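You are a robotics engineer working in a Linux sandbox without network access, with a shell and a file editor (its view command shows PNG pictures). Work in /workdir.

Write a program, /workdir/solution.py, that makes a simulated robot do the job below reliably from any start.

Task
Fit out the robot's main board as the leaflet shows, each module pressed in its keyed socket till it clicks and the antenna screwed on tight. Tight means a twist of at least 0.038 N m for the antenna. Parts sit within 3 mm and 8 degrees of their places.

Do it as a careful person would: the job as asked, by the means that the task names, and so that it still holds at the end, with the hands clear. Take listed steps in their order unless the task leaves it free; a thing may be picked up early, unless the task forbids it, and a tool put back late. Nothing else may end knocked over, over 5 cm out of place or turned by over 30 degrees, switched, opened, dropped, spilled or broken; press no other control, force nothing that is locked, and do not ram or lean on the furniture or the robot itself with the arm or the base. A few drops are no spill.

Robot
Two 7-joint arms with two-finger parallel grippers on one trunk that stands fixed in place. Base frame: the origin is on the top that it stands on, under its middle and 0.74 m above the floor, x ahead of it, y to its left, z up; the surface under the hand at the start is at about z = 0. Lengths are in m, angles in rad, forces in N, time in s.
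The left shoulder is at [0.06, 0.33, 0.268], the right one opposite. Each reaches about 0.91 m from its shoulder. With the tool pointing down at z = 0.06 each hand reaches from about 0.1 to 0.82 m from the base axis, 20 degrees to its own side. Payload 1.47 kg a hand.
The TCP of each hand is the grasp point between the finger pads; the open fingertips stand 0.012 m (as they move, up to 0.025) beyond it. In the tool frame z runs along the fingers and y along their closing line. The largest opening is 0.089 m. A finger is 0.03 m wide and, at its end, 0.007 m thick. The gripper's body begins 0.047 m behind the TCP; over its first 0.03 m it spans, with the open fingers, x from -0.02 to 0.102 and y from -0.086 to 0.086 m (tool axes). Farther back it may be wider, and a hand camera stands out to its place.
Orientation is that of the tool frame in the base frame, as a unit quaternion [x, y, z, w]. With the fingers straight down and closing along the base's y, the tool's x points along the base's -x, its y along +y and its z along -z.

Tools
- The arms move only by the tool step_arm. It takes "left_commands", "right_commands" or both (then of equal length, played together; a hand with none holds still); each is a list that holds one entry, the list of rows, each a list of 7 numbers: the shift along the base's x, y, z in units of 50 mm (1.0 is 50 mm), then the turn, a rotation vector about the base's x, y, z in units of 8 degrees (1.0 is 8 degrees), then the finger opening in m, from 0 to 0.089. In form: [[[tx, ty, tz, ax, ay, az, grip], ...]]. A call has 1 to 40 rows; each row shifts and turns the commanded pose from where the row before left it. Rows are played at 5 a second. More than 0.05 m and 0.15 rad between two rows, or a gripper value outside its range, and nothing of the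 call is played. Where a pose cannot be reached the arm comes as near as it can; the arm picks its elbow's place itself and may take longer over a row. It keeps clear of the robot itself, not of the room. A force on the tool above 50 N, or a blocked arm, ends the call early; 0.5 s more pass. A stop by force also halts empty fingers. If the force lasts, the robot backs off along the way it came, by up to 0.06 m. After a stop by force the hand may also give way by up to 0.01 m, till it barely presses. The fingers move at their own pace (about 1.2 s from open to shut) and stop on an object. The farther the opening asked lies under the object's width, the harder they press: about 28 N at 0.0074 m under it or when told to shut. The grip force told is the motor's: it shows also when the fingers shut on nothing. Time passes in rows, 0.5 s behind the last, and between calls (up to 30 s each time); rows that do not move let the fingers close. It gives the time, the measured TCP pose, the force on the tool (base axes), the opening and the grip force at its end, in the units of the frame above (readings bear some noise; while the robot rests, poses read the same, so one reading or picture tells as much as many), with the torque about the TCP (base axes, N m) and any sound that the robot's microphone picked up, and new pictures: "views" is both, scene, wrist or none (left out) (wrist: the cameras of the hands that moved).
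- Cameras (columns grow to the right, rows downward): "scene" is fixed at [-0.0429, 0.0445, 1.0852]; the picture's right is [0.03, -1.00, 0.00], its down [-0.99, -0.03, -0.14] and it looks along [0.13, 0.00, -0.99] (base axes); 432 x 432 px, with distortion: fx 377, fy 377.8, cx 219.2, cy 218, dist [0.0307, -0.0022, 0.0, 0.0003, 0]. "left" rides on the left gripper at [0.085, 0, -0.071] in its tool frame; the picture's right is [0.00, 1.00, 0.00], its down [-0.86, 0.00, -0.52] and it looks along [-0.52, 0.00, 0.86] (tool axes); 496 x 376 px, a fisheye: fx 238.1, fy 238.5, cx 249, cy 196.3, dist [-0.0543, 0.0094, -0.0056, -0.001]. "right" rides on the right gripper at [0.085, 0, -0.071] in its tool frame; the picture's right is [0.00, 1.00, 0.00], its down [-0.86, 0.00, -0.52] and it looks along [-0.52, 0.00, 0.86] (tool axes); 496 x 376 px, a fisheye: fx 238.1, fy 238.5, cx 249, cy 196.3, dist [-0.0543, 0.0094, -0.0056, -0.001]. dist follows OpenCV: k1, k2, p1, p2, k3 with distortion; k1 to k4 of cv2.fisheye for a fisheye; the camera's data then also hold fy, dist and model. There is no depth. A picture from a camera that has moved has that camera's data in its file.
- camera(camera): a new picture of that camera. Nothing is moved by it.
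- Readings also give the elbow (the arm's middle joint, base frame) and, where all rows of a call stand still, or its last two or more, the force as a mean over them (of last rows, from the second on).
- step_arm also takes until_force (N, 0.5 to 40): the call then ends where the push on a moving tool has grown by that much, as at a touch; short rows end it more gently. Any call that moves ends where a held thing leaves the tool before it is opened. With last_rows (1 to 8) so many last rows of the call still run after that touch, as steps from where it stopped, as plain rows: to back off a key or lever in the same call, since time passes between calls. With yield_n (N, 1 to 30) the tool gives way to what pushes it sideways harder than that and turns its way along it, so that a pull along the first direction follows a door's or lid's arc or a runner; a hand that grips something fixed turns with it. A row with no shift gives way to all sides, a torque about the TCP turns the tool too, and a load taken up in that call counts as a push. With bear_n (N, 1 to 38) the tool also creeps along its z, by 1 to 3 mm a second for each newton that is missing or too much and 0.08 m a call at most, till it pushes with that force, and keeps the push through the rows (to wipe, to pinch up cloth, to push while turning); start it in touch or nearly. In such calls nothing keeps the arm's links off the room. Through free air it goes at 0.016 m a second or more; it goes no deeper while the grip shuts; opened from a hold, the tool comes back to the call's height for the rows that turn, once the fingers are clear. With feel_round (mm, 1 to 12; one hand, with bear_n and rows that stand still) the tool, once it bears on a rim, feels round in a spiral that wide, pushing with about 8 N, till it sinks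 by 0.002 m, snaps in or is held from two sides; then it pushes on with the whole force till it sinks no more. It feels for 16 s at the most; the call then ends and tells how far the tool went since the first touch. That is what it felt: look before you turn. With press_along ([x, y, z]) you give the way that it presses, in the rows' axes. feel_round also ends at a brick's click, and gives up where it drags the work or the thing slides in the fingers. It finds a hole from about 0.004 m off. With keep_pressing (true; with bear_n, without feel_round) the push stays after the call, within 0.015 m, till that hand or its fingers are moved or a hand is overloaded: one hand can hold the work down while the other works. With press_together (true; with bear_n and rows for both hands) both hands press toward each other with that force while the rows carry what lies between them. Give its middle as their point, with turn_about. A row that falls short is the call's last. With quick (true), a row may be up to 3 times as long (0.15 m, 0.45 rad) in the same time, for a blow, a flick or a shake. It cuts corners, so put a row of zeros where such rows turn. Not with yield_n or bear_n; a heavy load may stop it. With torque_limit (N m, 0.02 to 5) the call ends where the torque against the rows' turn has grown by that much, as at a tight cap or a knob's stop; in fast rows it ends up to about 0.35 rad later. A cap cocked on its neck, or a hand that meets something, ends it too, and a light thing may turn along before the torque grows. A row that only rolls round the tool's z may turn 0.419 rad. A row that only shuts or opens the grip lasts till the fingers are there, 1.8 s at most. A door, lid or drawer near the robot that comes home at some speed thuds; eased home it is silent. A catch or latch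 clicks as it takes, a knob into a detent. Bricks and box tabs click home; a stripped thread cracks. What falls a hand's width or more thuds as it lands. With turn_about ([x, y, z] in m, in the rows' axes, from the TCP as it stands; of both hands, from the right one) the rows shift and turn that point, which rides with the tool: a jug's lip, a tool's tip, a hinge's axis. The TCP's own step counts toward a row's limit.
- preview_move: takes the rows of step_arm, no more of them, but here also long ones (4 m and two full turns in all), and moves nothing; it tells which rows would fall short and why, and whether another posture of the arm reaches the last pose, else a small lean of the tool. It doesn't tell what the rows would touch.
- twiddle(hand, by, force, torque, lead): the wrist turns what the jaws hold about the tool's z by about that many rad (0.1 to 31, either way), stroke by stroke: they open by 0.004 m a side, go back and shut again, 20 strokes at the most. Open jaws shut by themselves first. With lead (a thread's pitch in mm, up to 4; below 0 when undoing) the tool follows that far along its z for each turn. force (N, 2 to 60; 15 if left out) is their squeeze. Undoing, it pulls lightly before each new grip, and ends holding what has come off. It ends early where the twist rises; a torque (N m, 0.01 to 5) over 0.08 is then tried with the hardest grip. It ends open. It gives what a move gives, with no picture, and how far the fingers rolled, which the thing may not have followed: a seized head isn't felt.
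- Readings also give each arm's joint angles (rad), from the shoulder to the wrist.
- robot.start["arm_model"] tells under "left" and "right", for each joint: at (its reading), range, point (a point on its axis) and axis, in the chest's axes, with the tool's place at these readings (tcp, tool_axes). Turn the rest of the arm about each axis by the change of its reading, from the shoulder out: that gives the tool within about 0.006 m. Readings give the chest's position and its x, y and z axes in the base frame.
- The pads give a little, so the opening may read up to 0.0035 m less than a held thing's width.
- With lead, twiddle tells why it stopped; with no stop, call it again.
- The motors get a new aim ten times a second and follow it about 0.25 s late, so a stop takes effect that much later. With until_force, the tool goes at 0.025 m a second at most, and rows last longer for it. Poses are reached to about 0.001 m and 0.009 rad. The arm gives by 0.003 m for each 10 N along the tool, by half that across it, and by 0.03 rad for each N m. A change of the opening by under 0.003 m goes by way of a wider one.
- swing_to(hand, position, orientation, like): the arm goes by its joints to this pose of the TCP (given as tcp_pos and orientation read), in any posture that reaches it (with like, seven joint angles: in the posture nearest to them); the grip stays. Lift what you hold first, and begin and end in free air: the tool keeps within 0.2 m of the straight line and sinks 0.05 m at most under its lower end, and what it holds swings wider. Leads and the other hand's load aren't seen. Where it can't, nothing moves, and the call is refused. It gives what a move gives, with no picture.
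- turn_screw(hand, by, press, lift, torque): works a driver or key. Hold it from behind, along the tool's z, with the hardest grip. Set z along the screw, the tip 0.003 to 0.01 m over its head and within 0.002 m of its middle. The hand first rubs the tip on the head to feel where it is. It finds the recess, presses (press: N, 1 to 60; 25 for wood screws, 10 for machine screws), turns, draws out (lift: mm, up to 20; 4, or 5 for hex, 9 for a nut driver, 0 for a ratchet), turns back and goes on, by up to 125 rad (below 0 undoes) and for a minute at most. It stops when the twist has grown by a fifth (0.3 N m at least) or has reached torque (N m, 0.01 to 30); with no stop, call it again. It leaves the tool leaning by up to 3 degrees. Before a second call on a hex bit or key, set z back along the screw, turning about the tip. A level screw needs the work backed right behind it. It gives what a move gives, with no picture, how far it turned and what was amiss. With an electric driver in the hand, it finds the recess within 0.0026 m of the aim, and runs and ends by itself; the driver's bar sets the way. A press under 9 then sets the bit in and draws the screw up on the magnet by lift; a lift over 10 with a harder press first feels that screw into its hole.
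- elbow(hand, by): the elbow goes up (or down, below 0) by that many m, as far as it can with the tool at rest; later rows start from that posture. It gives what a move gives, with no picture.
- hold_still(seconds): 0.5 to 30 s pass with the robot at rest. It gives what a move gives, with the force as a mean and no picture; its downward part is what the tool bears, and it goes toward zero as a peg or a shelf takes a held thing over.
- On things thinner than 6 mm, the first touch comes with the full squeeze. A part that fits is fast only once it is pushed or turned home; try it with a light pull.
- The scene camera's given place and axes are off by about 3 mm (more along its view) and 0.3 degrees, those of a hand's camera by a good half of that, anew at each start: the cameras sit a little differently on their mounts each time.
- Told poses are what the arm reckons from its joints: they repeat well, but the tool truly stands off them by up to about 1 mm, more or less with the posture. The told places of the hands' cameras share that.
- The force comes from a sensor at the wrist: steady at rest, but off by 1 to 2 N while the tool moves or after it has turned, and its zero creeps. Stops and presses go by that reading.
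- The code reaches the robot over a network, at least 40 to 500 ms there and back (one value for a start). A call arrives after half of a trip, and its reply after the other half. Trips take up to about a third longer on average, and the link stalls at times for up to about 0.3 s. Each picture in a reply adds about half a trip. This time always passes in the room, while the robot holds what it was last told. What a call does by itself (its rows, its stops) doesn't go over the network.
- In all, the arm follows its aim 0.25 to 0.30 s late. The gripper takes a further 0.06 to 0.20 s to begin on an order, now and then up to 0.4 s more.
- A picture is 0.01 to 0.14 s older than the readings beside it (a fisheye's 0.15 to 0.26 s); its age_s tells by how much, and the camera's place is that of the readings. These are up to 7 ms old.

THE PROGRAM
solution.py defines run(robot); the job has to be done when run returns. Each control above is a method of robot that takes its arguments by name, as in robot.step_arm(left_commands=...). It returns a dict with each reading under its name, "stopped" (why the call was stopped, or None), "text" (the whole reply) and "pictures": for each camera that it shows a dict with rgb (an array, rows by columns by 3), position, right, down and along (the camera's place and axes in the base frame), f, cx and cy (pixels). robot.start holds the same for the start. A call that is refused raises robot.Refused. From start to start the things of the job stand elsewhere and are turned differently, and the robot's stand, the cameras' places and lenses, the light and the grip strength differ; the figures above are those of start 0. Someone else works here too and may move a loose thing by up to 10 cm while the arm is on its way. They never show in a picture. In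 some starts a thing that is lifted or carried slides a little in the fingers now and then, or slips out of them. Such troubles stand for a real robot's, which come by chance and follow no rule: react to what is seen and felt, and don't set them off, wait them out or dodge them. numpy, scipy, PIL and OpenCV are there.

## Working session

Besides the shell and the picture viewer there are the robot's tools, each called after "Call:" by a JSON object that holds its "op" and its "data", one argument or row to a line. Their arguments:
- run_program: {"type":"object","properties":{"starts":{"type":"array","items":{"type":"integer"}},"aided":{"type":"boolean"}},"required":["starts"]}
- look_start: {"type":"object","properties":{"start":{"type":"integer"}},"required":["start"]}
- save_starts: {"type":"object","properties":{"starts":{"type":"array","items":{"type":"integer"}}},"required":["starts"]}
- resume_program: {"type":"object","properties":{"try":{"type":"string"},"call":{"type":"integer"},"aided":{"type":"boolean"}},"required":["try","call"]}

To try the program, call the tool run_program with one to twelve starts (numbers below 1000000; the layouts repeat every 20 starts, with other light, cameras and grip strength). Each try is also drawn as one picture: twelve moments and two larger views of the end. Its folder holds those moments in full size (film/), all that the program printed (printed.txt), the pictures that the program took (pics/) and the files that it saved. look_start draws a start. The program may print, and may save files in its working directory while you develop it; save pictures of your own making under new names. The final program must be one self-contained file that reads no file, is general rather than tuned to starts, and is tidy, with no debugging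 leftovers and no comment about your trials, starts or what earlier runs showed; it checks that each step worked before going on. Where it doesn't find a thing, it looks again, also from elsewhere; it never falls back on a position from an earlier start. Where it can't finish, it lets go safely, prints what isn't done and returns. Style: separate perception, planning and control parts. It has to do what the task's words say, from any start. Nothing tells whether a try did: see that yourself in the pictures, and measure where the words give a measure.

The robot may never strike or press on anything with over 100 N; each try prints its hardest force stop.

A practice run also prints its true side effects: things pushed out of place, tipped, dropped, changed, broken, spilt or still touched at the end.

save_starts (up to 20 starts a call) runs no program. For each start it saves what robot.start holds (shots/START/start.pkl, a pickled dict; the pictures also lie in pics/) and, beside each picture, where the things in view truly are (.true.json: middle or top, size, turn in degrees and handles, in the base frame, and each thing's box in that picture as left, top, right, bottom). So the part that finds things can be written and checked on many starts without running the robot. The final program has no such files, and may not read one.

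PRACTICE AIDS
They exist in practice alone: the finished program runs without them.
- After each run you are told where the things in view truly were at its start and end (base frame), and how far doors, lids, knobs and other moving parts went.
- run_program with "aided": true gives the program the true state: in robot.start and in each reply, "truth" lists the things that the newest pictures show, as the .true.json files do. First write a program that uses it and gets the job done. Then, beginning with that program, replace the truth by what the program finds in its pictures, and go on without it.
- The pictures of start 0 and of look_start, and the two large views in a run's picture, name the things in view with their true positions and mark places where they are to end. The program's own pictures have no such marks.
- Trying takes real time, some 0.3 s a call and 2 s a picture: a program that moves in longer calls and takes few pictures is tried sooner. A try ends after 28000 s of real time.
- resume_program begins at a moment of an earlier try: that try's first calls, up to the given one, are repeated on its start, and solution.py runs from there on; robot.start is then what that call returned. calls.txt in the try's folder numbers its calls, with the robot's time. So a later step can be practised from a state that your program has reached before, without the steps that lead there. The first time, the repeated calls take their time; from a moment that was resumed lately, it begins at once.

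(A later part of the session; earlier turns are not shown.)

```bash
cd /workdir; cat src/00_head.py src/10_geometry.py src/20_models.py src/25_world.py
```

```text
"""Fit out the main board: twelve modules pressed into their sockets, then the antenna screwed on.

The file has five parts: geometry, models (what the things look like), perception (where they
are), planning (how to get at them) and control (doing it, and checking that it is done).
Lengths are in metres and angles in radians, except in the model tables, which are in mm.
"""
import copy
import functools
import heapq
import itertools
import math
import re
from dataclasses import dataclass, field

import cv2
import numpy as np
from scipy import ndimage
from scipy.spatial import ConvexHull

cv2.setNumThreads(1)
# ======================================================================================
# Geometry
# ======================================================================================

MM = 1e-3
DEG = math.pi / 180
X, Y, Z = np.eye(3)
POINTING_DOWN = np.diag([-1.0, 1.0, -1.0])


def norm(v):
    return math.sqrt(v @ v)


def unit(v):
    v = np.asarray(v, float)
    return v / (np.linalg.norm(v, axis=-1, keepdims=True) + 1e-12)


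def wrap(angle):
    return (angle + math.pi) % (2 * math.pi) - math.pi


def rotation(vector):
    return cv2.Rodrigues(np.asarray(vector, float))[0]


def rotation_vector(R):
    sine = np.array([R[2, 1] - R[1, 2], R[0, 2] - R[2, 0], R[1, 0] - R[0, 1]]) / 2
    angle = math.atan2(norm(sine), (np.trace(R) - 1) / 2)
    if angle > 3.0:
        return cv2.Rodrigues(R)[0].ravel()
    return unit(sine) * angle


def swing(a, b):
    """The shortest turn, as a rotation vector, that takes direction a to direction b."""
    axis = np.cross(a, b)
    if norm(axis) < 1e-9:
        return np.zeros(3) if a @ b > 0 else unit(np.cross(a, X if abs(a[0]) < 0.9 else Y)) * math.pi
    return unit(axis) * math.atan2(norm(axis), a @ b)


def angle_between(a, b):
    return math.acos(np.clip(unit(a) @ unit(b), -1, 1))


class Pose:
    """A rigid motion. Call it on points; chain poses with @."""

    def __init__(self, R=None, p=(0, 0, 0)):
        self.R = np.eye(3) if R is None else np.asarray(R, float)
        self.p = np.asarray(p, float)

    @staticmethod
    def flat(x, y, yaw, z=0.0):
        return Pose(rotation(Z * yaw), (x, y, z))

    @staticmethod
    def from_reading(position, quaternion):
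        q = unit(quaternion)
        return Pose(rotation(unit(q[:3]) * 2 * math.atan2(norm(q[:3]), q[3])), position)

    def __call__(self, points):
        return np.asarray(points) @ self.R.T + self.p

    def __matmul__(self, other):
        return Pose(self.R @ other.R, self(other.p))

    @property
    def inverse(self):
        return Pose(self.R.T, -self.p @ self.R)

    @property
    def yaw(self):
        return math.atan2(self.R[1, 0] - self.R[0, 1], self.R[0, 0] + self.R[1, 1])

    @property
    def quaternion(self):
        vector = rotation_vector(self.R)
        return np.r_[unit(vector) * math.sin(norm(vector) / 2), math.cos(norm(vector) / 2)]

    def shifted(self, shift):
        return Pose(self.R, self.p + shift)

    def turned(self, vector, about):
        R = rotation(vector)
        return Pose(R @ self.R, about + R @ (self.p - about))

    def angle_to(self, other):
        return norm(rotation_vector(other.R @ self.R.T))


def tool_rotation(yaw, lean=(0, 0, 0)):
    """The tool turned by yaw about the vertical, then leant by a level rotation vector."""
    return rotation(lean) @ rotation(Z * yaw) @ POINTING_DOWN


def yaw_and_lean(R):
    lean = swing(-Z, R[:, 2])
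    return Pose(rotation(-lean) @ R @ POINTING_DOWN).yaw, lean


class Block:
    """An obstacle: a box whose edges along its z are rounded, up to a full cylinder."""

    def __init__(self, pose, half, rounding=0.0):
        self.pose, self.half, self.rounding = pose, np.asarray(half, float), rounding

    @staticmethod
    def between(low, high, rounding=0.0):
        low, high = np.array(low) * MM, np.array(high) * MM
        return Block(Pose(p=(low + high) / 2), (high - low) / 2, rounding * MM)

    @staticmethod
    def rod(a, b, radius):
        a, b = np.asarray(a, float), np.asarray(b, float)
        pose = Pose(rotation(swing(Z, unit(b - a))), (a + b) / 2)
        return Block(pose, (radius, radius, norm(b - a) / 2), radius)

    def placed(self, pose):
        return Block(pose @ self.pose, self.half, self.rounding)


class Obstacles:
    """Many blocks, stacked so that distances to all of them come at once."""

    def __init__(self, blocks):
        self.blocks = list(blocks)
        self.R = np.array([block.pose.R for block in self.blocks])
        self.p = np.array([block.pose.p for block in self.blocks])[:, None]
        self.half = np.array([block.half for block in self.blocks])[:, None]
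        self.rounding = np.array([block.rounding for block in self.blocks])[:, None]

    def distances(self, points, which=slice(None)):
        """Signed distances, by block and point."""
        over = np.abs((np.reshape(points, (-1, 3)) - self.p[which]) @ self.R[which]) - self.half[which]
        rounding = self.rounding[which]
        x, y, z = over[..., 0] + rounding, over[..., 1] + rounding, over[..., 2]
        side = np.hypot(np.maximum(x, 0), np.maximum(y, 0)) + np.minimum(np.maximum(x, y), 0) - rounding
        return np.hypot(np.maximum(side, 0), np.maximum(z, 0)) + np.minimum(np.maximum(side, z), 0)


class Body:
    """A moving body in collision checks: groups of small spheres, each (centres, radius)."""

    def __init__(self, groups):
        self.groups = [(np.reshape(points, (-1, 3)), radius) for points, radius in groups]
        self.middles = np.array([points.mean(axis=0) for points, _ in self.groups])
        self.reaches = np.array([np.linalg.norm(points - middle, axis=1).max() + radius
                                 for (points, radius), middle in zip(self.groups, self.middles)])

    @staticmethod
    def box(low, high, spacing, radius=0.0):
        """Spheres on the surface of a box given in mm."""
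        low, high = np.array(low, float) + radius, np.array(high, float) - radius
        axes = [np.linspace(a, b, math.ceil(abs(b - a) / spacing) + 1) for a, b in zip(low, high)]
        points = np.array(list(itertools.product(*axes)))
        outer = (np.isclose(points, low) | np.isclose(points, high)).any(axis=1)
        return Body([(points[outer] * MM, radius * MM)])

    def __add__(self, other):
        return Body(self.groups + other.groups)

    def placed(self, pose):
        return Body([(pose(points), radius) for points, radius in self.groups])

    def clearance(self, obstacles, pose=Pose(), enough=0.05, hopeless=-np.inf):
        """The smallest gap to any obstacle, capped at `enough`. Gives up once it is under `hopeless`."""
        bounds = obstacles.distances(pose(self.middles)) - self.reaches
        gap = enough
        for group in np.argsort(bounds.min(axis=0)):
            near = np.flatnonzero(bounds[:, group] < gap)
            if not len(near) or gap < hopeless:
                break
            points, radius = self.groups[group]
            gap = min(gap, float(obstacles.distances(pose(points), near).min()) - radius)
        return gap

    def clears(self, obstacles, pose, gap):
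        return self.clearance(obstacles, pose, gap, gap) >= gap
# ======================================================================================
# Models: the shapes of the modules, the bench, the leaflet and the hand
# ======================================================================================

(MAT, WOOD, FOAM, BOARD, PAPER, WHITE, BLACK, GREEN, LIME, ORANGE, PURPLE, RED, BLUE, METAL, FINS,
 GOLD, LABEL, PRINT, FINGER, UNKNOWN) = range(20)


def rectangle(width, length, cut=0.0, at=(0, 0)):
    """A counter-clockwise outline; `cut` takes off the (+x, +y) corner, which is the key."""
    x, y = width / 2, length / 2
    corner = [(x, y - cut), (x - cut, y)] if cut else [(x, y)]
    return np.array([(-x, -y), (x, -y), *corner, (-x, y)]) + at


def disc(radius, sides=24, at=(0, 0), arc=None):
    angles = np.linspace(*arc, sides) if arc else np.arange(sides) * 2 * math.pi / sides
    return radius * np.c_[np.cos(angles), np.sin(angles)] + at


def grown(outline, by):
    """The outline with every side moved outward by the same distance."""
    along = unit(np.roll(outline, -1, axis=0) - outline)
    out = np.c_[along[:, 1], -along[:, 0]]
    before = np.roll(out, 1, axis=0)
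    return outline + by * (out + before) / (1 + (out * before).sum(axis=1, keepdims=True))


class Prism:
    """A convex outline drawn out from z = low to high (mm), with the colour of its faces."""

    def __init__(self, outline, low, high, colour, top=None, pose=None):
        outline, count = np.array(outline, float), len(outline)
        self.corners = (pose or Pose())(np.vstack([np.c_[outline, [z] * count] for z in (low, high)]) * MM)
        ring = list(range(count))
        self.faces = [[i, (i + 1) % count, (i + 1) % count + count, i + count] for i in ring]
        self.faces += [ring[::-1], [i + count for i in ring]]
        self.colours = np.array([colour] * (count + 1) + [colour if top is None else top])
        a, b, c = (self.corners[[face[i] for face in self.faces]] for i in range(3))
        self.normals = unit(np.cross(b - a, c - b) / MM ** 2)
        self.offsets = (self.normals * a).sum(axis=1)
        self.middle = self.corners.mean(axis=0)
        self.reach = np.linalg.norm(self.corners - self.middle, axis=1).max()
        self.edges = [(i, (i + 1) % count, i, count) for i in ring]
        self.edges += [(i + count, (i + 1) % count + count, i, count + 1) for i in ring]
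        self.edges += [(i, i + count, i, (i - 1) % count) for i in ring]

    def shifted(self, shift):
        moved = copy.copy(self)
        moved.corners, moved.middle = self.corners + shift, self.middle + shift
        moved.offsets = self.offsets + self.normals @ shift
        return moved

    def holds(self, points):
        return (points @ self.normals.T < self.offsets).all(axis=1)

    def cast(self, origin, rays):
        """For each ray the distance at which it enters (inf if it misses) and the face there."""
        slopes = rays @ self.normals.T
        slopes[slopes == 0] = 1e-12
        reached = (self.offsets - self.normals @ origin) / slopes
        entering = np.where(slopes < 0, reached, -np.inf)
        face = entering.argmax(axis=1)
        depth = entering[np.arange(len(rays)), face]
        hit = (depth > 0) & (depth < np.where(slopes > 0, reached, np.inf).min(axis=1))
        return np.where(hit, depth, np.inf), face


def rays_near(origin, rays, middle, reach):
    """The indices of the rays that pass through a sphere."""
    way = middle - origin
    if norm(way) <= reach:
        return np.arange(len(rays))
    return np.flatnonzero(rays @ way > math.sqrt(way @ way - reach ** 2))


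def spread_directions(count):
    z = 1 - (2 * np.arange(count) + 1) / count
    angles = np.arange(count) * math.pi * (3 - math.sqrt(5))
    return np.c_[np.sqrt(1 - z * z) * np.cos(angles), np.sqrt(1 - z * z) * np.sin(angles), z]


OUTLOOKS = spread_directions(160)


class Shape:
    """A rigid thing made of prisms."""

    def __init__(self, prisms):
        self.prisms = prisms
        self.corners = np.vstack([prism.corners for prism in prisms])
        self.middle = (self.corners.min(axis=0) + self.corners.max(axis=0)) / 2
        self.reach = np.linalg.norm(self.corners - self.middle, axis=1).max()

    def cast(self, origin, rays):
        """Depth, colour and face normal where each ray first meets the shape."""
        depth, colour, normal = np.full(len(rays), np.inf), np.full(len(rays), UNKNOWN), np.zeros((len(rays), 3))
        near = rays_near(origin, rays, self.middle, self.reach)
        near_rays = rays[near]
        for prism in self.prisms if len(near) else ():
            chosen = rays_near(origin, near_rays, prism.middle, prism.reach)
            if len(chosen):
                found, face = prism.cast(origin, near_rays[chosen])
                first = found < depth[near[chosen]]
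                chosen, face = near[chosen[first]], face[first]
                depth[chosen], colour[chosen], normal[chosen] = found[first], prism.colours[face], prism.normals[face]
        return depth, colour, normal

    def edges(self):
        """Both ends of every edge, and the normals of the two faces that meet in it."""
        return np.array([(p.corners[a], p.corners[b], p.normals[f], p.normals[g])
                         for p in self.prisms for a, b, f, g in p.edges])

    @functools.lru_cache(maxsize=None)
    def skin(self, spacing):
        """Points spread evenly on the outside: places, normals, colours and the area of each."""
        found = []
        for prism in self.prisms:
            for face, normal, colour in zip(prism.faces, prism.normals, prism.colours):
                corners = prism.corners[face]
                axes = np.array([unit(corners[1] - corners[0]), unit(np.cross(normal, corners[1] - corners[0]))])
                flat = (corners - corners[0]) @ axes.T
                low, size = flat.min(axis=0), np.ptp(flat, axis=0)
                counts = np.maximum(1, np.round(size / spacing)).astype(int)
                cells = (np.indices(counts).reshape(2, -1).T + 0.5) / counts
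                points = corners[0] + (low + cells * size) @ axes
                keep = prism.holds(points - 0.01 * MM * normal)
                for other in self.prisms:
                    keep &= ~other.holds(points + 0.1 * MM * normal)
                found += [(*point, *normal, colour, np.prod(size / counts)) for point in points[keep]]
        found = np.array(found)
        return found[:, :3], found[:, 3:6], found[:, 6].astype(int), found[:, 7]

    @functools.lru_cache(maxsize=None)
    def exposure(self, spacing):
        """For each of the OUTLOOKS, which skin points the shape itself does not hide."""
        points = self.skin(spacing)[0]
        eyes = self.middle + OUTLOOKS * 6 * self.reach
        return np.array([self.cast(eye, unit(points - eye))[0] > np.linalg.norm(points - eye, axis=1) - 0.2 * MM
                         for eye in eyes])


def shape_of(blocks):
    """Blocks as something to see, of no known colour."""
    return Shape([Prism(disc(b.half[0] / MM * 1.03, 12) if b.rounding else rectangle(*2 * b.half[:2] / MM),
                        -b.half[2] / MM, b.half[2] / MM, UNKNOWN, pose=b.pose) for b in blocks])


def socket_walls(plug, at, low, high):
    inner, outer = grown(plug, 0.3) + at, grown(plug, 2.8) + at
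    return [Prism([inner[i - 1], outer[i - 1], outer[i], inner[i]], low, high, WHITE) for i in range(len(plug))]


@dataclass(eq=False)
class Grip:
    """A box (mm) in the thing's frame, turned by `turn`, that the pads can squeeze along `axis`."""
    axis: int
    low: tuple
    high: tuple
    turn: float = 0.0
    seats: bool = True

    @property
    def width(self):
        return (self.high[self.axis] - self.low[self.axis]) * MM
< truncated lines 368-419 >
..., [-Z]
        for *normal, offset in hull.equations:
            normal = np.array(normal)
            foot = self.centre_of_mass - (normal @ self.centre_of_mass + offset) * normal
            supported = (hull.equations[:, :3] @ foot + hull.equations[:, 3] < 1e-6).all()
            if supported and all(angle_between(normal, down) > 4 * DEG for down in downs):
                downs.append(normal)
        return downs

    def firm_rests(self):
        """Upright, and those rests from which it falls back when tipped by a few degrees."""
        def height(down, tip):
            return ((self.hull - self.centre_of_mass) @ rotation(tip) @ down).max()

        return self.rests[:1] + [down for down in self.rests[1:] if all(
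            height(down, axis * 10 * DEG) > height(down, axis * 9 * DEG) for axis in unit(np.cross(down, OUTLOOKS[::7])))]

    def resting(self, down, x, y, yaw):
        """Its pose on the mat with that direction down and its middle over (x, y)."""
        R = rotation(Z * yaw) @ rotation(swing(down, -Z))
        middle = R @ self.shape.middle
        return Pose(R, (x - middle[0], y - middle[1], -(self.hull @ R[2]).min()))


def quarter_turns(axis, height=0.0):
    return tuple(Pose().turned(axis * angle * DEG, Z * height * MM) for angle in (90, 180, 270))


PLUG_LENGTH = 6 * MM
GYRO_PLUG = rectangle(8, 16, 4)
LONG_PLUG, SHORT_PLUG = rectangle(4, 36), rectangle(4, 24)
RELAY_PLUG = rectangle(16, 12, 5)
FUSE_PLUG = rectangle(24, 2.2)
CAPACITOR_PLUG = rectangle(14, 14, 5)
DRIVER_PLUG = rectangle(6, 30, 3)
RADIO_PLUG = rectangle(14, 18, 5)

GYRO = Kind(
    'gyro module',
    Shape([Prism(GYRO_PLUG, 0, 6, BLACK), Prism(rectangle(16, 22, 3.5), 6, 14, WHITE),
           Prism(rectangle(16, 22, 3.5), 14, 15.6, PURPLE), Prism(rectangle(5, 5, at=(0, -2)), 15.6, 16.2, BLACK)]),
    blocks=[Block.between((-8, -11, 0), (8, 11, 16.2))],
    grips=[Grip(0, (-8, -11, 6), (8, 7.5, 15.6)), Grip(1, (-8, -11, 6), (4.5, 11, 15.6)),
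           Grip(2, (-4, -8, 0), (4, 8, 16), seats=False)],
    seats=[(0, 4, 27)], marks=(PURPLE, WHITE))

PROCESSOR = Kind(
    'processor board',
    Shape([Prism(LONG_PLUG + (-18, 0), 0, 6, BLACK), Prism(SHORT_PLUG + (18, 0), 0, 6, BLACK),
           Prism(rectangle(8, 40, at=(-18, 0)), 6, 18, BLACK), Prism(rectangle(8, 28, at=(18, 0)), 6, 18, BLACK),
           Prism(rectangle(46, 60), 18, 20, RED), *socket_walls(RADIO_PLUG, (0, 8), 20, 26),
           Prism(rectangle(12, 12, at=(-6, -19)), 20, 21.5, BLACK),
           Prism(rectangle(8, 5, at=(12, -27)), 20, 23, METAL)]),
    blocks=[Block.between((-23, -30, 18), (23, 30, 26)), Block.between((-22, -20, 0), (22, 20, 18))],
    grips=[Grip(0, (-23, -30, 18), (23, 30, 20)), Grip(1, (-23, -30, 18), (23, 30, 20))],
    seats=[(0, 4, 27)], marks=(RED,))

RELAY = Kind(
    'relay',
    Shape([Prism(RELAY_PLUG, 0, 6, BLACK), Prism(rectangle(22, 18, 4), 6, 28, ORANGE),
           Prism(rectangle(6.2, 4.6, at=(-4.7, -2.1)), 27, 28.1, PRINT),
           Prism([(3.2, -4.4), (4.6, -4.4), (6.2, 0.2), (1.6, 0.2)], 27, 28.1, PRINT)]),
    blocks=[Block.between((-11, -9, 0), (11, 9, 28))],
    grips=[Grip(0, (-11, -9, 6), (11, 5, 28)), Grip(1, (-11, -9, 6), (7, 9, 28)),
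           Grip(2, (-8, -6, 0), (8, 6, 28), seats=False)],
    seats=[(36, -58, 27)], marks=(ORANGE,), lookalikes=quarter_turns(Z) + quarter_turns(Y, 17))

FUSE = Kind(
    'fuse',
    Shape([Prism(rectangle(8.5, 2.2, at=(x, 0)), 0, 6, METAL) for x in (-7.75, 7.75)]
          + [Prism(rectangle(3, 3, at=(x, 0)), 27, 28.1, METAL) for x in (-9, 9)]
          + [Prism(rectangle(7, 2.2), 2, 6, LIME), Prism(rectangle(29, 8), 6, 28, LIME)]),
    blocks=[Block.between((-14.5, -4, 0), (14.5, 4, 28))],
    grips=[Grip(1, (-14.5, -4, 6), (14.5, 4, 28)), Grip(0, (-14.5, -4, 6), (14.5, 4, 28), seats=False)],
    seats=[(-36, -60, 27), (0, -60, 27)], marks=(LIME,),
    twins=(Pose(), Pose.flat(0, 0, math.pi)), lookalikes=quarter_turns(Y, 17))

CAPACITOR = Kind(
    'capacitor',
    Shape([Prism(CAPACITOR_PLUG, 0, 6, BLACK), Prism(rectangle(24, 24, 5), 6, 9, BLACK),
           Prism(disc(11.3), 9, 45.8, BLUE), Prism(disc(9), 45.8, 46, METAL),
           Prism(disc(11.5, 4, arc=(25 * DEG, 65 * DEG)), 15, 44, WHITE)]),
    blocks=[Block.between((-12, -12, 0), (12, 12, 9)), Block.between((-11.5, -11.5, 9), (11.5, 11.5, 46), 11.5)],
    grips=[Grip(0, (-11.3, -1, 9), (11.3, 1, 46), turn=angle * DEG) for angle in range(0, 180, 15)],
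    seats=[(-24, 64, 27), (24, 64, 27)], marks=(BLUE,), lookalikes=quarter_turns(Z))

DRIVER = Kind(
    'driver card',
    Shape([Prism(DRIVER_PLUG, 0, 6, BLACK), Prism(rectangle(11, 40), 6, 10.5, WHITE),
           Prism(rectangle(1.6, 40, at=(-4.2, 0)), 10.5, 41.6, GREEN),
           Prism(rectangle(8.9, 37.4, at=(1.05, 0)), 12, 41.5, FINS)]
          + [Prism(rectangle(1, 6, at=(-5.5, y)), z - 2.5, z + 2.5, BLACK) for y in (-12, 0, 12) for z in (21, 33)]),
    blocks=[Block.between((-6, -20, 0), (5.5, 20, 41.6))],
    grips=[Grip(0, (-5.7, -19, 12), (5.5, 19, 41.5)), Grip(1, (-5, -20, 12), (5.5, 20, 41.5), seats=False)],
    seats=[(x, y, 27) for x in (-64, 64) for y in (25, -25)], marks=(GREEN, FINS),
    lookalikes=quarter_turns(X, 24))

RADIO = Kind(
    'radio module',
    Shape([Prism(RADIO_PLUG, 0, 6, BLACK), Prism(rectangle(22, 28, 4), 6, 9, GREEN),
           Prism(rectangle(21.4, 27.4, 4), 9, 18, METAL), Prism(disc(3.1, 12), 18, 26, GOLD),
           Prism(rectangle(17, 5.4, at=(0, -9.3)), 17, 18.1, LABEL)]),
    blocks=[Block.between((-11, -14, 0), (11, 14, 18)), Block.between((-3.5, -3.5, 18), (3.5, 3.5, 26), 3.5)],
    grips=[Grip(0, (-11, -14, 6), (11, 10, 18)), Grip(1, (-11, -14, 6), (7, 14, 18))],
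    seats=[(0, 12, 47)], marks=(METAL, GREEN, GOLD, LABEL))

ANTENNA = Kind(
    'antenna',
    Shape([Prism(disc(6.5, 16), 0, 14, BLACK), Prism(disc(4.3, 12), 14, 35, BLACK),
           Prism(disc(3.7, 12), 35, 55, BLACK)]),
    blocks=[Block.between((-6.5, -6.5, 0), (6.5, 6.5, 55), 6.5)],
    grips=[Grip(0, (-6.5, -1, 0), (6.5, 1, 14), turn=angle * DEG) for angle in range(0, 180, 30)],
    seats=[(0, 12, 67)], marks=(BLACK,),
    twins=tuple(Pose.flat(0, 0, angle * DEG) for angle in range(0, 360, 30)), lookalikes=())

# The leaflet's order of work.
STEPS = (GYRO, PROCESSOR, RELAY, FUSE, CAPACITOR, DRIVER, RADIO, ANTENNA)

# The bench is the main board on its base plate with a tray on either side. Its frame has the
# origin on the mat under the board's middle, y toward the capacitor sockets.
ANTENNA_PIN = np.array([299, -28, 11]) * MM
SOCKETS = ([(LONG_PLUG, (-18, 4)), (SHORT_PLUG, (18, 4))]
           + [(plug, seat[:2]) for plug, kind in ((GYRO_PLUG, GYRO), (RELAY_PLUG, RELAY), (FUSE_PLUG, FUSE),
                                                  (CAPACITOR_PLUG, CAPACITOR), (DRIVER_PLUG, DRIVER))
              for seat in kind.seats])
MAIN_PLATES = [Prism(rectangle(200, 200), 0, 8, WOOD), Prism(disc(90, 36, arc=(-60 * DEG, 240 * DEG)), 24, 26, BOARD)]
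PLATES = Shape(MAIN_PLATES + [Prism(rectangle(200, 160, at=(x, 0)), 0, 4, WOOD) for x in (-235, 235)]
               + [Prism(rectangle(176, 136, at=(x, 0)), 4, 10, FOAM) for x in (-235, 235)])
SOCKET_RIMS = Shape([wall for plug, at in SOCKETS for wall in socket_walls(plug, at, 26, 33)]
                    + [Prism(grown(plug, 0.3) + at, 26, 27, BLACK) for plug, at in SOCKETS])
BENCH = Shape(PLATES.prisms + SOCKET_RIMS.prisms)
BENCH_BLOCKS = ([Block.between((-100, -100, -10), (100, 100, 8)), Block.between((-90, -90, 0), (90, 90, 27), 90)]
                + [Block.between((x - 100, -80, -10), (x + 100, 80, 4)) for x in (-235, 235)]
                + [Block.between((x - 88, -68, -10), (x + 88, 68, 10)) for x in (-235, 235)]
                + [Block.between((*(plug.min(axis=0) + at - 3), 20), (*(plug.max(axis=0) + at + 3), 33))
                   for plug, at in SOCKETS])

# The leaflet leans back on a stand. Its origin is the middle of its foot edge, y points behind it.
LEAFLET_HEIGHT = 0.27
LEAFLET_SLOPE = Pose(rotation(X * 59.5 * DEG), (0, 0, 0.006))
LEAFLET = Shape([Prism(rectangle(420, 297, at=(0, 148.5)), -1, 0, PAPER, pose=LEAFLET_SLOPE)])
LEAFLET_ON_MAT = Shape(LEAFLET.prisms + [Prism(rectangle(660, 60, at=(0, -38)), -1, 0, MAT)]
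                       + [Prism(rectangle(115, 140, at=(x, 66)), -1, 0, MAT) for x in (-272, 272)])
LEAFLET_BLOCK = Block.between((-215, -15, -200), (215, 305, 5)).placed(LEAFLET_SLOPE)

# The table top and the robot's own fixed parts: the camera pole and the feet of the two arms.
TABLE_BLOCK = Block.between((-2000, -2000, -100), (2000, 2000, 0))
POLE_BLOCKS = [Block.between((-52, -52, 0), (52, 52, 60), 52), Block.between((-36, -36, 0), (36, 36, 100), 36),
               Block.between((-115, -32, 80), (82, 32, 135)), Block.between((-20, -20, 0), (20, 20, 1000), 20)]
ARM_FOOT_BLOCKS = [Block.between((-66, -66, 0), (66, 66, 14), 66), Block.between((-53, -53, 0), (53, 53, 330), 53),
                   Block.between((-92, -35, 0), (0, 35, 65))]

# The hand, in the tool frame.
WIDEST_OPENING = 0.089
PAD_HALF_WIDTH = 15 * MM
PAD_LENGTH = 34 * MM
CAMERA_TILT = 31.15 * DEG
CAMERA_MOUNT = Pose(rotation(-Y * CAMERA_TILT) @ rotation(Z * 90 * DEG), (0.085, 0, -0.071))
PALM = (Body.box((-22, -55, -110), (32, 55, -46), 14, 9)
        + Body.box((-40, -50, -152), (40, 50, -100), 20, 14)
        + Body.box((-59, -22, -120), (-25, 22, -80), 14, 8)
        + Body.box((-20, -15, -15), (20, 15, 15), 9, 6).placed(Pose(rotation(-Y * CAMERA_TILT), (0.0905, 0, -0.082)))
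        + Body([([(x * MM, 0, (x / 2 - 135) * MM) for x in range(30, 90, 12)], 14 * MM),
                ([(0, 0, -z * MM) for z in range(165, 280, 22)], 50 * MM)]))


def fingertip(opening):
    """How far beyond the TCP the fingertips stand: the fingers swing on an arc."""
    return -0.0299 + math.sqrt(0.055 ** 2 - (opening / 2 - 0.009) ** 2)


@functools.lru_cache(maxsize=None)
def hand_body_mm(opening):
    gap, tip = opening / 2, fingertip(opening * MM) / MM
    finger = (Body.box((-15, gap, tip - 12), (15, gap + 7, tip), 4)
              + Body.box((-15, gap, tip - 38), (15, gap + 7, tip - 12), 6)
              + Body.box((-9, gap + 4, tip - 40), (9, gap + 14, tip - 11), 6, 2)
              + Body.box((-16, gap + 2, tip - 54), (16, gap + 24, tip - 36), 8, 5)
              + Body.box((-13, gap + 14, tip - 68), (13, gap + 36, tip - 48), 8, 5)
              + Body.box((-11, gap + 30, tip - 95), (11, min(gap + 52, 88), tip - 62), 10, 6))
    return finger + finger.placed(Pose(rotation(Z * math.pi))) + PALM


def hand_body(opening):
    return hand_body_mm(round(opening / MM))


@functools.lru_cache(maxsize=None)
def finger_shapes(opening):
    """The two finger plates as the camera sees them, and a cover for the rest of the hand."""
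    gap, tip = opening / 2 / MM + 0.65, fingertip(opening) / MM - 1.1
    plates, cover = [], [Prism(rectangle(58, 118, at=(4, 0)), -110, -45, UNKNOWN)]
    for side in (1, -1):
        plates.append(Prism(rectangle(30, 7, at=(0, side * (gap + 3.5))), tip - 37, tip, FINGER))
        cover += [Prism(rectangle(width, far - near, at=(0, side * (gap + (near + far) / 2))), tip - back, tip - front,
                        UNKNOWN) for width, near, far, front, back in
                  ((22, 5, 15, 9, 40), (34, 0, 28, 33, 60), (30, -4, 42, 46, 70), (26, 0, 56, 58, 95))]
    return Shape(plates), Shape(cover)
@dataclass(eq=False)
class Part:
    """One thing to fit, and what is known of it. `views` are those taken since it last moved."""
    kind: Kind
    pose: Pose
    views: list = field(default_factory=list)
    doubt: float = 2 * MM
    lead: float = 0.0
    seat: int | None = None
    suspect: bool = False
    false_alarms: int = 0
    failures: int = 0

    @property
    def middle(self):
        return self.pose(self.kind.shape.middle)

    @property
    def blocks(self):
        blocks = [block.placed(self.pose) for block in self.kind.blocks]
        return [Block(b.pose, b.half + self.doubt, b.rounding + self.doubt) for b in blocks]


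@dataclass(eq=False)
class World:
    """All that has been found so far."""
    arms: list
    table: Shape | None = None
    bench: Pose | None = None
    leaflet: Pose | None = None
    parts: list = field(default_factory=list)
    hazards: list = field(default_factory=list)

    def seat_pose(self, kind, seat):
        return self.bench @ Pose(p=np.array(kind.seats[seat]) * MM)

    def free_seats(self, kind):
        taken = {part.seat for part in self.parts if part.kind is kind}
        return [seat for seat in range(len(kind.seats)) if seat not in taken]

    def missing(self):
        """The kinds of which not all have been found."""
        return [kind for kind in STEPS if sum(part.kind is kind for part in self.parts) < len(kind.seats)]

    def loose(self, kind=None):
        return [part for part in self.parts if part.seat is None and kind in (None, part.kind)]

    def seated(self):
        return [part for part in self.parts if part.seat is not None]

    def robot_blocks(self):
        return POLE_BLOCKS + [block.placed(Pose(p=arm.foot)) for arm in self.arms for block in ARM_FOOT_BLOCKS]

    def robot_shape(self):
        return shape_of(self.robot_blocks())

    def things(self, without=()):
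        """Everything known that a camera may see, as (shape, pose) pairs."""
        fixed = [(self.table, Pose()), (self.robot_shape, Pose()), (BENCH, self.bench), (LEAFLET, self.leaflet)]
        parts = [(part.kind.shape, part.pose) for part in self.parts if part not in without]
        return [(shape, pose) for shape, pose in fixed + parts if shape and pose and shape not in without]

    def supports(self):
        """What a loose part may rest on."""
        return [TABLE_BLOCK] + [block.placed(self.bench) for block in BENCH_BLOCKS if self.bench]

    def height_at(self, spot):
        """The height of the mat or the bench at a spot."""
        supports = Obstacles(self.supports())
        above = np.c_[np.tile(spot[:2], (len(supports.p), 1)), supports.p[:, 0, 2]]
        return (supports.p + supports.half)[np.diag(supports.distances(above)) < 0, 0, 2].max()

    def part_blocks(self, without=()):
        return [block for part in self.parts if part not in without for block in part.blocks]

    def furniture(self):
        """The robot's fixed parts and the leaflet. Till that is found, the hands keep above its height."""
        return self.robot_blocks() + [LEAFLET_BLOCK.placed(self.leaflet) if self.leaflet
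                                      else TABLE_BLOCK.placed(Pose(p=Z * LEAFLET_HEIGHT))]

    def blocks(self, without=()):
        """Everything known that stands in a hand's way."""
        return self.supports() + self.furniture() + self.hazards + self.part_blocks(without)

    def obstacles(self, arm, without=()):
        """What an arm has to keep clear of, once the other one has gone aside."""
        return Obstacles(self.blocks(without) + self.arms[arm is self.arms[0]].parked_blocks)
```

```bash
cd /workdir; sed -n 160,225p src/20_models.py; cat src/28_colours.py | cut -c1-200; cat src/30_camera.py src/32_fitting.py
```

```text
    high: tuple
    turn: float = 0.0
    seats: bool = True

    @property
    def width(self):
        return (self.high[self.axis] - self.low[self.axis]) * MM

    @property
    def round(self):
        """Whether the pads touch along a line only."""
        return np.subtract(self.high, self.low).min() <= 2 and self.high[2] - self.low[2] > 2

    def face(self):
        """Points on the squeezed faces, midway between them."""
        spans = [np.linspace(a, b, math.ceil((b - a) / 2) + 1) for a, b in zip(self.low, self.high)]
        spans[self.axis] = [np.mean(spans[self.axis])]
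        return np.array(list(itertools.product(*spans))) @ rotation(Z * self.turn).T * MM


@dataclass(eq=False)
class Kind:
    """A kind of thing to fit. Its origin is the middle of its plug's underside, z is up.

    `marks` are the colours that give it away. Turned by one of its `twins` it still fits its
    socket; turned by one of its `lookalikes` it does not, but looks much the same.
    """
    name: str
    shape: Shape
    blocks: list
    grips: list
    seats: list
    marks: tuple
    twins: tuple = (Pose(),)
    lookalikes: tuple = (Pose.flat(0, 0, math.pi),)

    def body(self):
        return Body([(np.vstack([self.shape.skin(5 * MM)[0], self.hull]), 0.0)])

    def same_way(self, pose, other):
        """Whether two poses have it turned the same way, as far as its socket cares."""
        return any(pose.angle_to(other @ twin) < 25 * DEG for twin in self.twins)

    def hull(self):
        return self.shape.corners[ConvexHull(self.shape.corners).vertices]

    def centre_of_mass(self):
        points, normals, _, areas = self.shape.skin(2 * MM)
        volumes = ((points - self.shape.middle) * normals).sum(axis=1) * areas
        return self.shape.middle + 0.75 * volumes @ (points - self.shape.middle) / volumes.sum()

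    def rests(self):
        """For each way it can lie still on a flat top, the direction in its frame that is down."""
        hull, downs = ConvexHull(self.hull), [-Z]
        for *normal, offset in hull.equations:
            normal = np.array(normal)
            foot = self.centre_of_mass - (normal @ self.centre_of_mass + offset) * normal
            supported = (hull.equations[:, :3] @ foot + hull.equations[:, 3] < 1e-6).all()
            if supported and all(angle_between(normal, down) > 4 * DEG for down in downs):
                downs.append(normal)
        return downs
# How each colour looks once the picture is balanced on the mat: a mixture of bell curves, each
# given as its share, its middle (red, green, blue) and its spread in lightness, red and blue tint.
MAT_RGB = np.array([60.0, 77.0, 95.0])
PALETTE = {
    MAT: [(0.64, (59, 75, 93), (0.20, 0.042, 0.035)), (0.35, (59, 75, 93), (0.20, 0.042, 0.035)),
          (0.02, (45, 51, 59), (0.37, 0.061, 0.046))],
    WOOD: [(0.48, (128, 88, 49), (0.29, 0.047, 0.049)), (0.42, (145, 105, 64), (0.27, 0.043, 0.061)),
           (0.09, (97, 81, 63), (0.53, 0.076, 0.110))],
    FOAM: [(0.88, (128, 115, 102), (0.22, 0.035, 0.034)), (0.06, (59, 44, 30), (0.40, 0.064, 0.092)),
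           (0.06, (64, 54, 45), (0.37, 0.044, 0.046))],
    BOARD: [(0.42, (37, 54, 28), (0.24, 0.091, 0.071)), (0.34, (53, 62, 38), (0.29, 0.097, 0.078)),
            (0.14, (29, 53, 23), (0.23, 0.103, 0.074)), (0.11, (121, 121, 97), (0.40, 0.069, 0.083))],
    PAPER: [(0.76, (189, 166, 143), (0.21, 0.037, 0.034)), (0.16, (66, 60, 38), (0.42, 0.246, 0.100)),
            (0.07, (111, 93, 71), (0.27, 0.090, 0.066))],
    WHITE: [(0.83, (142, 126, 107), (0.38, 0.043, 0.045)), (0.12, (70, 57, 44), (0.32, 0.094, 0.062)),
            (0.05, (75, 71, 68), (0.34, 0.050, 0.065))],
    BLACK: [(0.62, (25, 21, 17), (0.35, 0.068, 0.087)), (0.23, (14, 14, 14), (0.35, 0.091, 0.122)),
            (0.15, (11, 14, 9), (0.33, 0.299, 0.144))],
    GREEN: [(0.29, (34, 54, 31), (0.39, 0.194, 0.196)), (0.26, (32, 67, 30), (0.27, 0.128, 0.097)),
            (0.26, (7, 41, 19), (0.22, 0.158, 0.119)), (0.19, (9, 36, 21), (0.23, 0.134, 0.098))],
    LIME: [(0.31, (37, 115, 40), (0.18, 0.108, 0.061)), (0.27, (45, 111, 44), (0.19, 0.086, 0.072)),
           (0.25, (16, 63, 26), (0.30, 0.133, 0.157)), (0.18, (35, 76, 43), (0.46, 0.167, 0.210))],
    ORANGE: [(0.55, (160, 62, 17), (0.26, 0.047, 0.122)), (0.26, (121, 50, 21), (0.42, 0.054, 0.108)),
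             (0.19, (134, 65, 39), (0.42, 0.069, 0.147))],
    PURPLE: [(0.50, (81, 41, 88), (0.21, 0.057, 0.063)), (0.37, (77, 33, 87), (0.22, 0.050, 0.063)),
             (0.13, (90, 54, 94), (0.27, 0.072, 0.086))],
    RED: [(0.71, (119, 32, 28), (0.26, 0.135, 0.053)), (0.18, (136, 54, 28), (0.26, 0.173, 0.135)),
          (0.10, (131, 57, 51), (0.24, 0.161, 0.071))],
    BLUE: [(0.40, (24, 37, 72), (0.34, 0.091, 0.062)), (0.35, (17, 35, 78), (0.27, 0.078, 0.058)),
           (0.26, (39, 48, 82), (0.34, 0.071, 0.085))],
    METAL: [(0.72, (111, 97, 77), (0.26, 0.041, 0.052)), (0.18, (136, 128, 113), (0.52, 0.046, 0.059)),
            (0.10, (38, 44, 45), (0.22, 0.065, 0.061))],
    FINS: [(0.63, (79, 71, 60), (0.49, 0.052, 0.065)), (0.29, (37, 40, 40), (0.47, 0.074, 0.079)),
           (0.08, (30, 24, 16), (0.50, 0.063, 0.077))],
    GOLD: [(0.76, (151, 96, 24), (0.28, 0.056, 0.145)), (0.24, (181, 131, 53), (0.29, 0.068, 0.183))],
    LABEL: [(0.85, (124, 109, 91), (0.26, 0.039, 0.041)), (0.15, (96, 81, 63), (0.22, 0.039, 0.053))],
    PRINT: [(0.57, (131, 54, 18), (0.32, 0.066, 0.135)), (0.43, (136, 65, 33), (0.25, 0.068, 0.086))],
    FINGER: [(0.89, (26, 23, 20), (0.23, 0.049, 0.060)), (0.11, (19, 19, 19), (0.24, 0.058, 0.060))],
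}
# ======================================================================================
# Perception: pictures and colours
# ======================================================================================

FIELD_OF_VIEW = 1.09
TINT_LOW, TINT_STEP, TINT_COUNT = np.array([2.3, -1.3, -1.5]), np.array([0.11, 0.036, 0.036]), (31, 82, 76)
STRAY_SHARE = 0.04


def tints(rgb):
    """Colours as lightness, red tint and blue tint: shade changes little but the first."""
    logs = np.log(np.asarray(rgb, np.float32) + 10)
    return logs @ np.array([[1 / 3, 1, 0], [1 / 3, -1, -1], [1 / 3, 0, 1]], np.float32)


@functools.lru_cache(maxsize=None)
def colour_odds():
    """By tint cell and colour: the log odds for that colour against any colour."""
    cells = TINT_LOW + TINT_STEP * np.indices(TINT_COUNT).reshape(3, -1).T
    density = np.zeros((len(cells), UNKNOWN))
    for colour, mixture in PALETTE.items():
        for share, rgb, spread in mixture:
            density[:, colour] += share / np.prod(spread) * np.exp(-(((cells - tints(rgb)) / spread) ** 2).sum(1) / 2)
    odds = density / (density.mean(axis=1, keepdims=True) + 0.02)
    return np.c_[np.log(STRAY_SHARE + (1 - STRAY_SHARE) * odds), np.zeros(len(cells))].astype(np.float32)


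def balanced(rgb):
    """The picture with light and colour cast evened out, so that the mat has its usual blue."""
    rgb = cv2.GaussianBlur(rgb.astype(np.float32), (0, 0), 0.6)
    some = rgb[::3, ::3].reshape(-1, 3)
    _, red, blue = tints(some).T
    mat = (red < -0.08) & (red > -0.45) & (blue > 0.06) & (blue < 0.38)
    return rgb * (MAT_RGB / np.median(some[mat], axis=0)).astype(np.float32) if mat.mean() > 0.02 else rgb


class Lens:
    """A fisheye lens: the ray of each pixel, and the pixel of each ray."""

    def __init__(self, size, focal, centre, distortion):
        self.size, self.focal, self.centre, self.distortion = size, focal, centre, distortion
        angles = np.linspace(0.001, 1.4, 400)
        bent = angles * np.polyval((*distortion[::-1], 1), angles ** 2)
        self.stretch = np.polyfit(np.cos(angles), bent / np.sin(angles), 5).tolist()
        rows, columns = np.indices(size)
        right, down = (columns - centre[0]) / focal[0], (rows - centre[1]) / focal[1]
        aside = np.hypot(right, down) + 1e-9
        angle = np.interp(aside, bent, angles)
        self.rays = np.stack([right / aside * np.sin(angle), down / aside * np.sin(angle), np.cos(angle)], axis=-1)
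        self.blind = angle > FIELD_OF_VIEW

    def project(self, x, y, z):
        """Column, row and distance of points in the camera's frame."""
        distance = np.sqrt(x * x + y * y + z * z)
        cosine, scale = np.maximum(z / distance, 0.17), self.stretch[0]
        for term in self.stretch[1:]:
            scale = scale * cosine + term
        scale = np.where(z > 0, scale / distance, 1e4)
        return x * scale * self.focal[0] + self.centre[0], y * scale * self.focal[1] + self.centre[1], distance


lens_of = functools.lru_cache(maxsize=None)(Lens)


class View:
    """A hand camera's picture, with where it was taken from."""

    def __init__(self, picture, opening, mount_error=np.zeros(3)):
        u, _, vt = np.linalg.svd(np.array([picture['right'], picture['down'], picture['along']], float).T)
        told = Pose(u @ vt, picture['position'])
        self.tool = told @ CAMERA_MOUNT.inverse
        self.camera = told.shifted(self.tool.R @ mount_error)
        self.opening = opening
        self.raw = picture['rgb']
        self.lens = lens_of(self.raw.shape[:2], (float(picture['f']), float(picture['fy'])),
                            (float(picture['cx']), float(picture['cy'])), tuple(picture['dist']))

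    def rgb(self):
        return balanced(self.raw)

    def cells(self):
        """Each pixel's row in the table of colour odds."""
        steps = np.rint((tints(self.rgb) - TINT_LOW) / TINT_STEP).astype(int)
        return np.ravel_multi_index(np.moveaxis(steps, -1, 0), TINT_COUNT, mode='clip').astype(np.int32)

    @property
    def hand(self):
        return [(shape, self.tool) for shape in finger_shapes(round(self.opening, 4))]

    def project(self, points):
        return self.lens.project(*np.moveaxis((points - self.camera.p) @ self.camera.R, -1, 0))


def render(camera, rays, things):
    """The depth and colour that rays in the camera's frame meet among (shape, pose) pairs."""
    depth, colour = np.full(len(rays), 10.0), np.full(len(rays), UNKNOWN)
    for shape, pose in things:
        local = pose.inverse @ camera
        near = rays_near(np.zeros(3), rays, local.inverse(shape.middle), shape.reach)
        if len(near):
            found, seen, _ = shape.cast(local.p, rays[near] @ local.R.T)
            first = found < depth[near]
            depth[near[first]], colour[near[first]] = found[first], seen[first]
    return depth, colour


class Sighting:
    """The part of a view around some spot, and what would be seen there with nothing on the spot."""

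    def __init__(self, view, things, spot=None, reach=0.0):
        self.view, self.shift = view, np.zeros(3)
        height, width = view.lens.size
        self.left, self.top, right, bottom = 0, 0, width, height
        if spot is not None and norm(spot - view.camera.p) > 1.3 * reach:
            columns, rows, _ = view.project(spot + reach * OUTLOOKS)
            self.left, right = np.clip([columns.min(), columns.max() + 2], (0, 2), (width - 2, width)).astype(int)
            self.top, bottom = np.clip([rows.min(), rows.max() + 2], (0, 2), (height - 2, height)).astype(int)
        window = np.s_[self.top:bottom, self.left:right]
        self.rays, self.cells = view.lens.rays[window], view.cells[window]
        depth, colour = render(view.camera, self.rays.reshape(-1, 3), things)
        self.depth, self.colour = depth.reshape(self.cells.shape).astype(np.float32), colour.reshape(self.cells.shape)
        self.depth[view.lens.blind[window]] = self.depth[[0, -1]] = self.depth[:, [0, -1]] = 0
        padded, (height, width) = np.pad(self.colour, 2, mode='edge'), self.cells.shape
        self.expected = np.max([colour_odds()[self.cells, padded[row:row + height, column:column + width]]
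                                for row, column in ((2, 2), (0, 2), (4, 2), (2, 0), (2, 4))], axis=0)

    @property
    def camera(self):
        return self.view.camera.shifted(-self.shift)

    def pixels(self, columns, rows):
        """Flat indices into the window; points outside of it land on its blind rim."""
        height, width = self.cells.shape
        return (np.clip(rows + (0.5 - self.top), 0, height - 1).astype(np.int32) * width
                + np.clip(columns + (0.5 - self.left), 0, width - 1).astype(np.int32))

    def gain(self, pixels, colours):
        """How much better these colours explain these pixels than what was expected there."""
        return colour_odds().take(self.cells.take(pixels) * (UNKNOWN + 1) + colours) - self.expected.take(pixels)

    def cover(self, shape, pose):
        """The pixels in which the shape would show, and its colour in each."""
        local = pose.inverse @ self.camera
        depth, colour, _ = shape.cast(local.p, self.rays.reshape(-1, 3) @ local.R.T)
        pixels = np.flatnonzero(depth < self.depth.ravel() + MM)
        return pixels, colour[pixels]
# ======================================================================================
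# Perception: fitting a shape to pictures
# ======================================================================================

VIEW_SHIFT = 0.35 * MM


def rough_scores(shape, spacing, sightings, R, middles):
    """How well the shape explains the sightings, for many poses at once, by points on its skin."""
    points, normals, colours, areas = shape.skin(spacing)
    points, normals = (points - shape.middle).astype(np.float32), normals.astype(np.float32)
    exposed = (shape.exposure(spacing) * areas).astype(np.float32)
    scores = np.zeros(len(R))
    for sighting, first in itertools.product(sightings, range(0, len(R), 128)):
        camera, lens, some = sighting.camera, sighting.view.lens, slice(first, first + 128)
        turned = (camera.R.T @ R[some]).astype(np.float32)
        ahead = ((middles[some] - camera.p) @ camera.R).astype(np.float32)
        eyes = -(ahead[:, None] @ turned)[:, 0]
        local = (turned.reshape(-1, 3) @ points.T).reshape(len(turned), 3, -1) + ahead[..., None]
        columns, rows, distance = lens.project(local[:, 0], local[:, 1], local[:, 2])
        pixels = sighting.pixels(columns, rows)
        facing = np.maximum(eyes @ normals.T - (normals * points).sum(axis=1), 0)
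        weights = exposed[(eyes @ OUTLOOKS.T).argmax(axis=1)] * facing / (distance * distance * distance)
        weights *= distance < sighting.depth.take(pixels) + 0.002
        scores[some] += (weights * sighting.gain(pixels, colours)).sum(axis=1) * lens.focal[0] ** 2
    return scores


def many_rotations(vectors):
    angles = np.linalg.norm(vectors, axis=1)[:, None, None] + 1e-12
    cross = np.cross(np.eye(3), vectors[:, None]) / angles
    return np.eye(3) + np.sin(angles) * cross + (1 - np.cos(angles)) * cross @ cross


def search(shape, spacing, sightings, seeds, shift, turn, keep=6, rounds=9, axes=np.eye(3)):
    """Climb from many seed poses by random steps that shrink. Returns the best distinct poses."""
    random = np.random.default_rng(0)
    R, middles = np.array([seed.R for seed in seeds]), np.array([seed(shape.middle) for seed in seeds])
    for size, count in zip(np.geomspace(1, 0.25, rounds), np.geomspace(len(seeds), 2 * keep, rounds)):
        tries = int(np.clip(900 / len(R), 6, 40))
        steps = random.normal(size=(len(R), tries, 6)) * np.r_[shift, turn] * size
        steps *= random.uniform(0.2, 1.2, (len(R), tries, 2)).repeat(3, axis=2)
        steps[:, 0] = 0
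        steps = (steps.reshape(-1, 3) @ axes.T).reshape(-1, 6)
        R, middles = many_rotations(steps[:, 3:]) @ R.repeat(tries, 0), middles.repeat(tries, 0) + steps[:, :3]
        scores = rough_scores(shape, spacing, sightings, R, middles)
        best = scores.reshape(-1, tries).argmax(axis=1) + np.arange(0, len(R), tries)
        best = best[np.argsort(-scores[best])]
        best = best[distinct(R[best], middles[best], 20 * DEG * size ** 0.5, 3 * max(shift))][:round(count)]
        R, middles = R[best], middles[best]
    return [Pose(rotated, middle - rotated @ shape.middle) for rotated, middle in zip(R[:keep], middles)]


def distinct(R, places, angle, distance):
    """Which poses of a ranked list are not near a better one."""
    flat = R.reshape(-1, 9)
    near = (flat @ flat.T > 1 + 2 * math.cos(angle)) & (np.abs(places - places[:, None]).max(axis=2) < distance)
    return ~np.tril(near, -1).any(axis=1)


def visible_edges(shape, pose, sighting):
    """Points on the edges that show, the direction across each, and the colours on either side."""
    camera, focal = sighting.camera, sighting.view.lens.focal[0]
    eye = pose.inverse(camera.p)
    starts, ends, normals, others = np.moveaxis(shape.edges, 1, 0)
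    front, other_front = ((eye - starts) * normals).sum(axis=1) > 0, ((eye - starts) * others).sum(axis=1) > 0
    chosen = (front != other_front) | (front & ((normals * others).sum(axis=1) < 0.85))
    starts, ends = starts[chosen], ends[chosen]
    lengths = np.linalg.norm(unit(starts - eye) - unit(ends - eye), axis=1) * focal
    counts = np.round(lengths / max(2.5, lengths.sum() / 1200)).astype(int)
    edge = np.repeat(np.arange(len(counts)), counts)
    along = (np.arange(len(edge)) - (np.cumsum(counts) - counts)[edge] + 0.5) / counts[edge]
    points = starts[edge] + along[:, None] * (ends - starts)[edge]
    across = unit(np.cross((ends - starts)[edge], points - eye))
    distance = np.linalg.norm(points - eye, axis=1)
    sides = []
    for offset in (-1.2, 1.2):
        beside = points + across * (offset * distance / focal)[:, None]
        depth, colour, normal = shape.cast(eye, unit(beside - eye))
        pixels = sighting.pixels(*sighting.view.project(pose(beside) + sighting.shift)[:2])
        behind = sighting.depth.take(pixels)
        own = depth < behind + MM
        sides.append((np.where(own, depth, behind), np.where(own, colour, sighting.colour.take(pixels)),
                      normal * own[:, None]))
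    (depth, colour, normal), (other_depth, other_colour, other_normal) = sides
    shows = np.minimum(depth, other_depth) > distance * 0.975
    shows &= shape.cast(eye, unit(points - eye))[0] > distance - 0.3 * MM
    shows &= (colour != other_colour) | ((normal * other_normal).sum(axis=1) < 0.75)
    return pose(points[shows]), across[shows] @ pose.R.T, colour[shows], other_colour[shows]


def find_edges(sighting, points, across, colour, other_colour, span):
    """Look across each expected edge for a real one. Returns how far off it is, and a weight."""
    view, odds = sighting.view, colour_odds()
    pixel = np.linalg.norm(points - sighting.camera.p, axis=1) / view.lens.focal[0]
    steps = np.arange(-2 * span - 4, 2 * span + 5) / 2
    line = (points + sighting.shift)[:, None] + across[:, None] * (pixel[:, None] * steps)[..., None]
    columns, rows, _ = view.project(line)
    profile = cv2.remap(view.rgb, columns.astype(np.float32), rows.astype(np.float32), cv2.INTER_LINEAR)
    contrast = np.linalg.norm(profile[:, 6:-2] - profile[:, 2:-6], axis=2)
    cells = sighting.cells.take(sighting.pixels(columns, rows))
    before, after = odds[cells[:, :-8], colour[:, None]], odds[cells[:, 8:], other_colour[:, None]]
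    plausible = 1 / (1 + np.exp(-2 * (before + 1.2))) / (1 + np.exp(-2 * (after + 1.2)))
    strength = contrast ** 2 / (contrast ** 2 + 14 ** 2) * plausible
    peaks = np.zeros_like(strength)
    peaks[:, 1:-1] = strength[:, 1:-1] * (contrast[:, 1:-1] >= np.maximum(contrast[:, :-2], contrast[:, 2:]))
    best = np.clip((peaks * np.exp(-(steps[4:-4] / span) ** 2)).argmax(axis=1), 1, peaks.shape[1] - 2)
    each = np.arange(len(points))
    low, top, high = (contrast[each, best + i] for i in (-1, 0, 1))
    offset = steps[4:-4][best] + np.clip(0.25 * (high - low) / np.maximum(2 * top - low - high, 1e-6), -0.25, 0.25)
    weight = peaks[each, best] * np.where(colour == other_colour, 0.4, 1.0)
    return offset * pixel, weight / pixel ** 2


@dataclass
class Belief:
    """A pose known beforehand, with how far it may be off along and about the given axes."""
    pose: Pose
    shift: tuple
    turn: tuple
    axes: np.ndarray = field(default_factory=lambda: np.eye(3))

    def pull(self, pose, pivot):
        """Its information matrix, and the step from a pose back to it."""
        information = np.zeros((6, 6))
        information[:3, :3] = self.axes @ np.diag(np.power(self.shift, -2.0)) @ self.axes.T
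        information[3:, 3:] = self.axes @ np.diag(np.power(self.turn, -2.0)) @ self.axes.T
        return information, np.r_[self.pose(pivot) - pose(pivot), rotation_vector(self.pose.R @ pose.R.T)]


def refine(shape, pose, sightings, belief=None, spans=(6, 5, 4, 3, 2, 2)):
    """Move the shape till its edges lie on those in the pictures. Each view may shift a little."""
    belief = belief or Belief(pose, (10 * MM,) * 3, (20 * DEG,) * 3)
    for sighting in sightings:
        sighting.shift = np.zeros(3)
    for span in spans:
        middle = pose(shape.middle)
        information, back = belief.pull(pose, shape.middle)
        matrix, vector = np.zeros((6 + 3 * len(sightings),) * 2), np.zeros(6 + 3 * len(sightings))
        matrix[:6, :6], vector[:6] = information, information @ back
        for i, sighting in enumerate(sightings):
            own = np.arange(6 + 3 * i, 9 + 3 * i)
            matrix[own, own], vector[own] = VIEW_SHIFT ** -2, -sighting.shift * VIEW_SHIFT ** -2
            points, across, colour, other_colour = visible_edges(shape, pose, sighting)
            if len(points):
                offsets, weights = find_edges(sighting, points, across, colour, other_colour, span)
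                pixels = offsets * sighting.view.lens.focal[0] / np.linalg.norm(points - sighting.camera.p, axis=1)
                weights = weights / (1 + (pixels / (0.3 * span)) ** 2) / 2
                slopes, used = np.c_[across, np.cross(points - middle, across), across], np.r_[:6, own]
                matrix[np.ix_(used, used)] += slopes.T @ (slopes * weights[:, None])
                vector[used] += slopes.T @ (weights * offsets)
        step = np.linalg.solve(matrix, vector)
        pose = pose.turned(step[3:6], middle).shifted(step[:3])
        for sighting, shift in zip(sightings, step[6:].reshape(-1, 3)):
            sighting.shift = sighting.shift + shift
    return pose


def evidence(shape, pose, sightings):
    """The gain from putting the shape there, summed over its pixels, and how many those are."""
    gains = np.concatenate([sighting.gain(*sighting.cover(shape, pose)) for sighting in sightings])
    return float(gains.sum()), len(gains)


@dataclass
class Fit:
    """A pose that a part may have, with the evidence for it."""
    pose: Pose
    gain: float
    area: int

    @property
    def quality(self):
        return self.gain / (self.area + 100)
```

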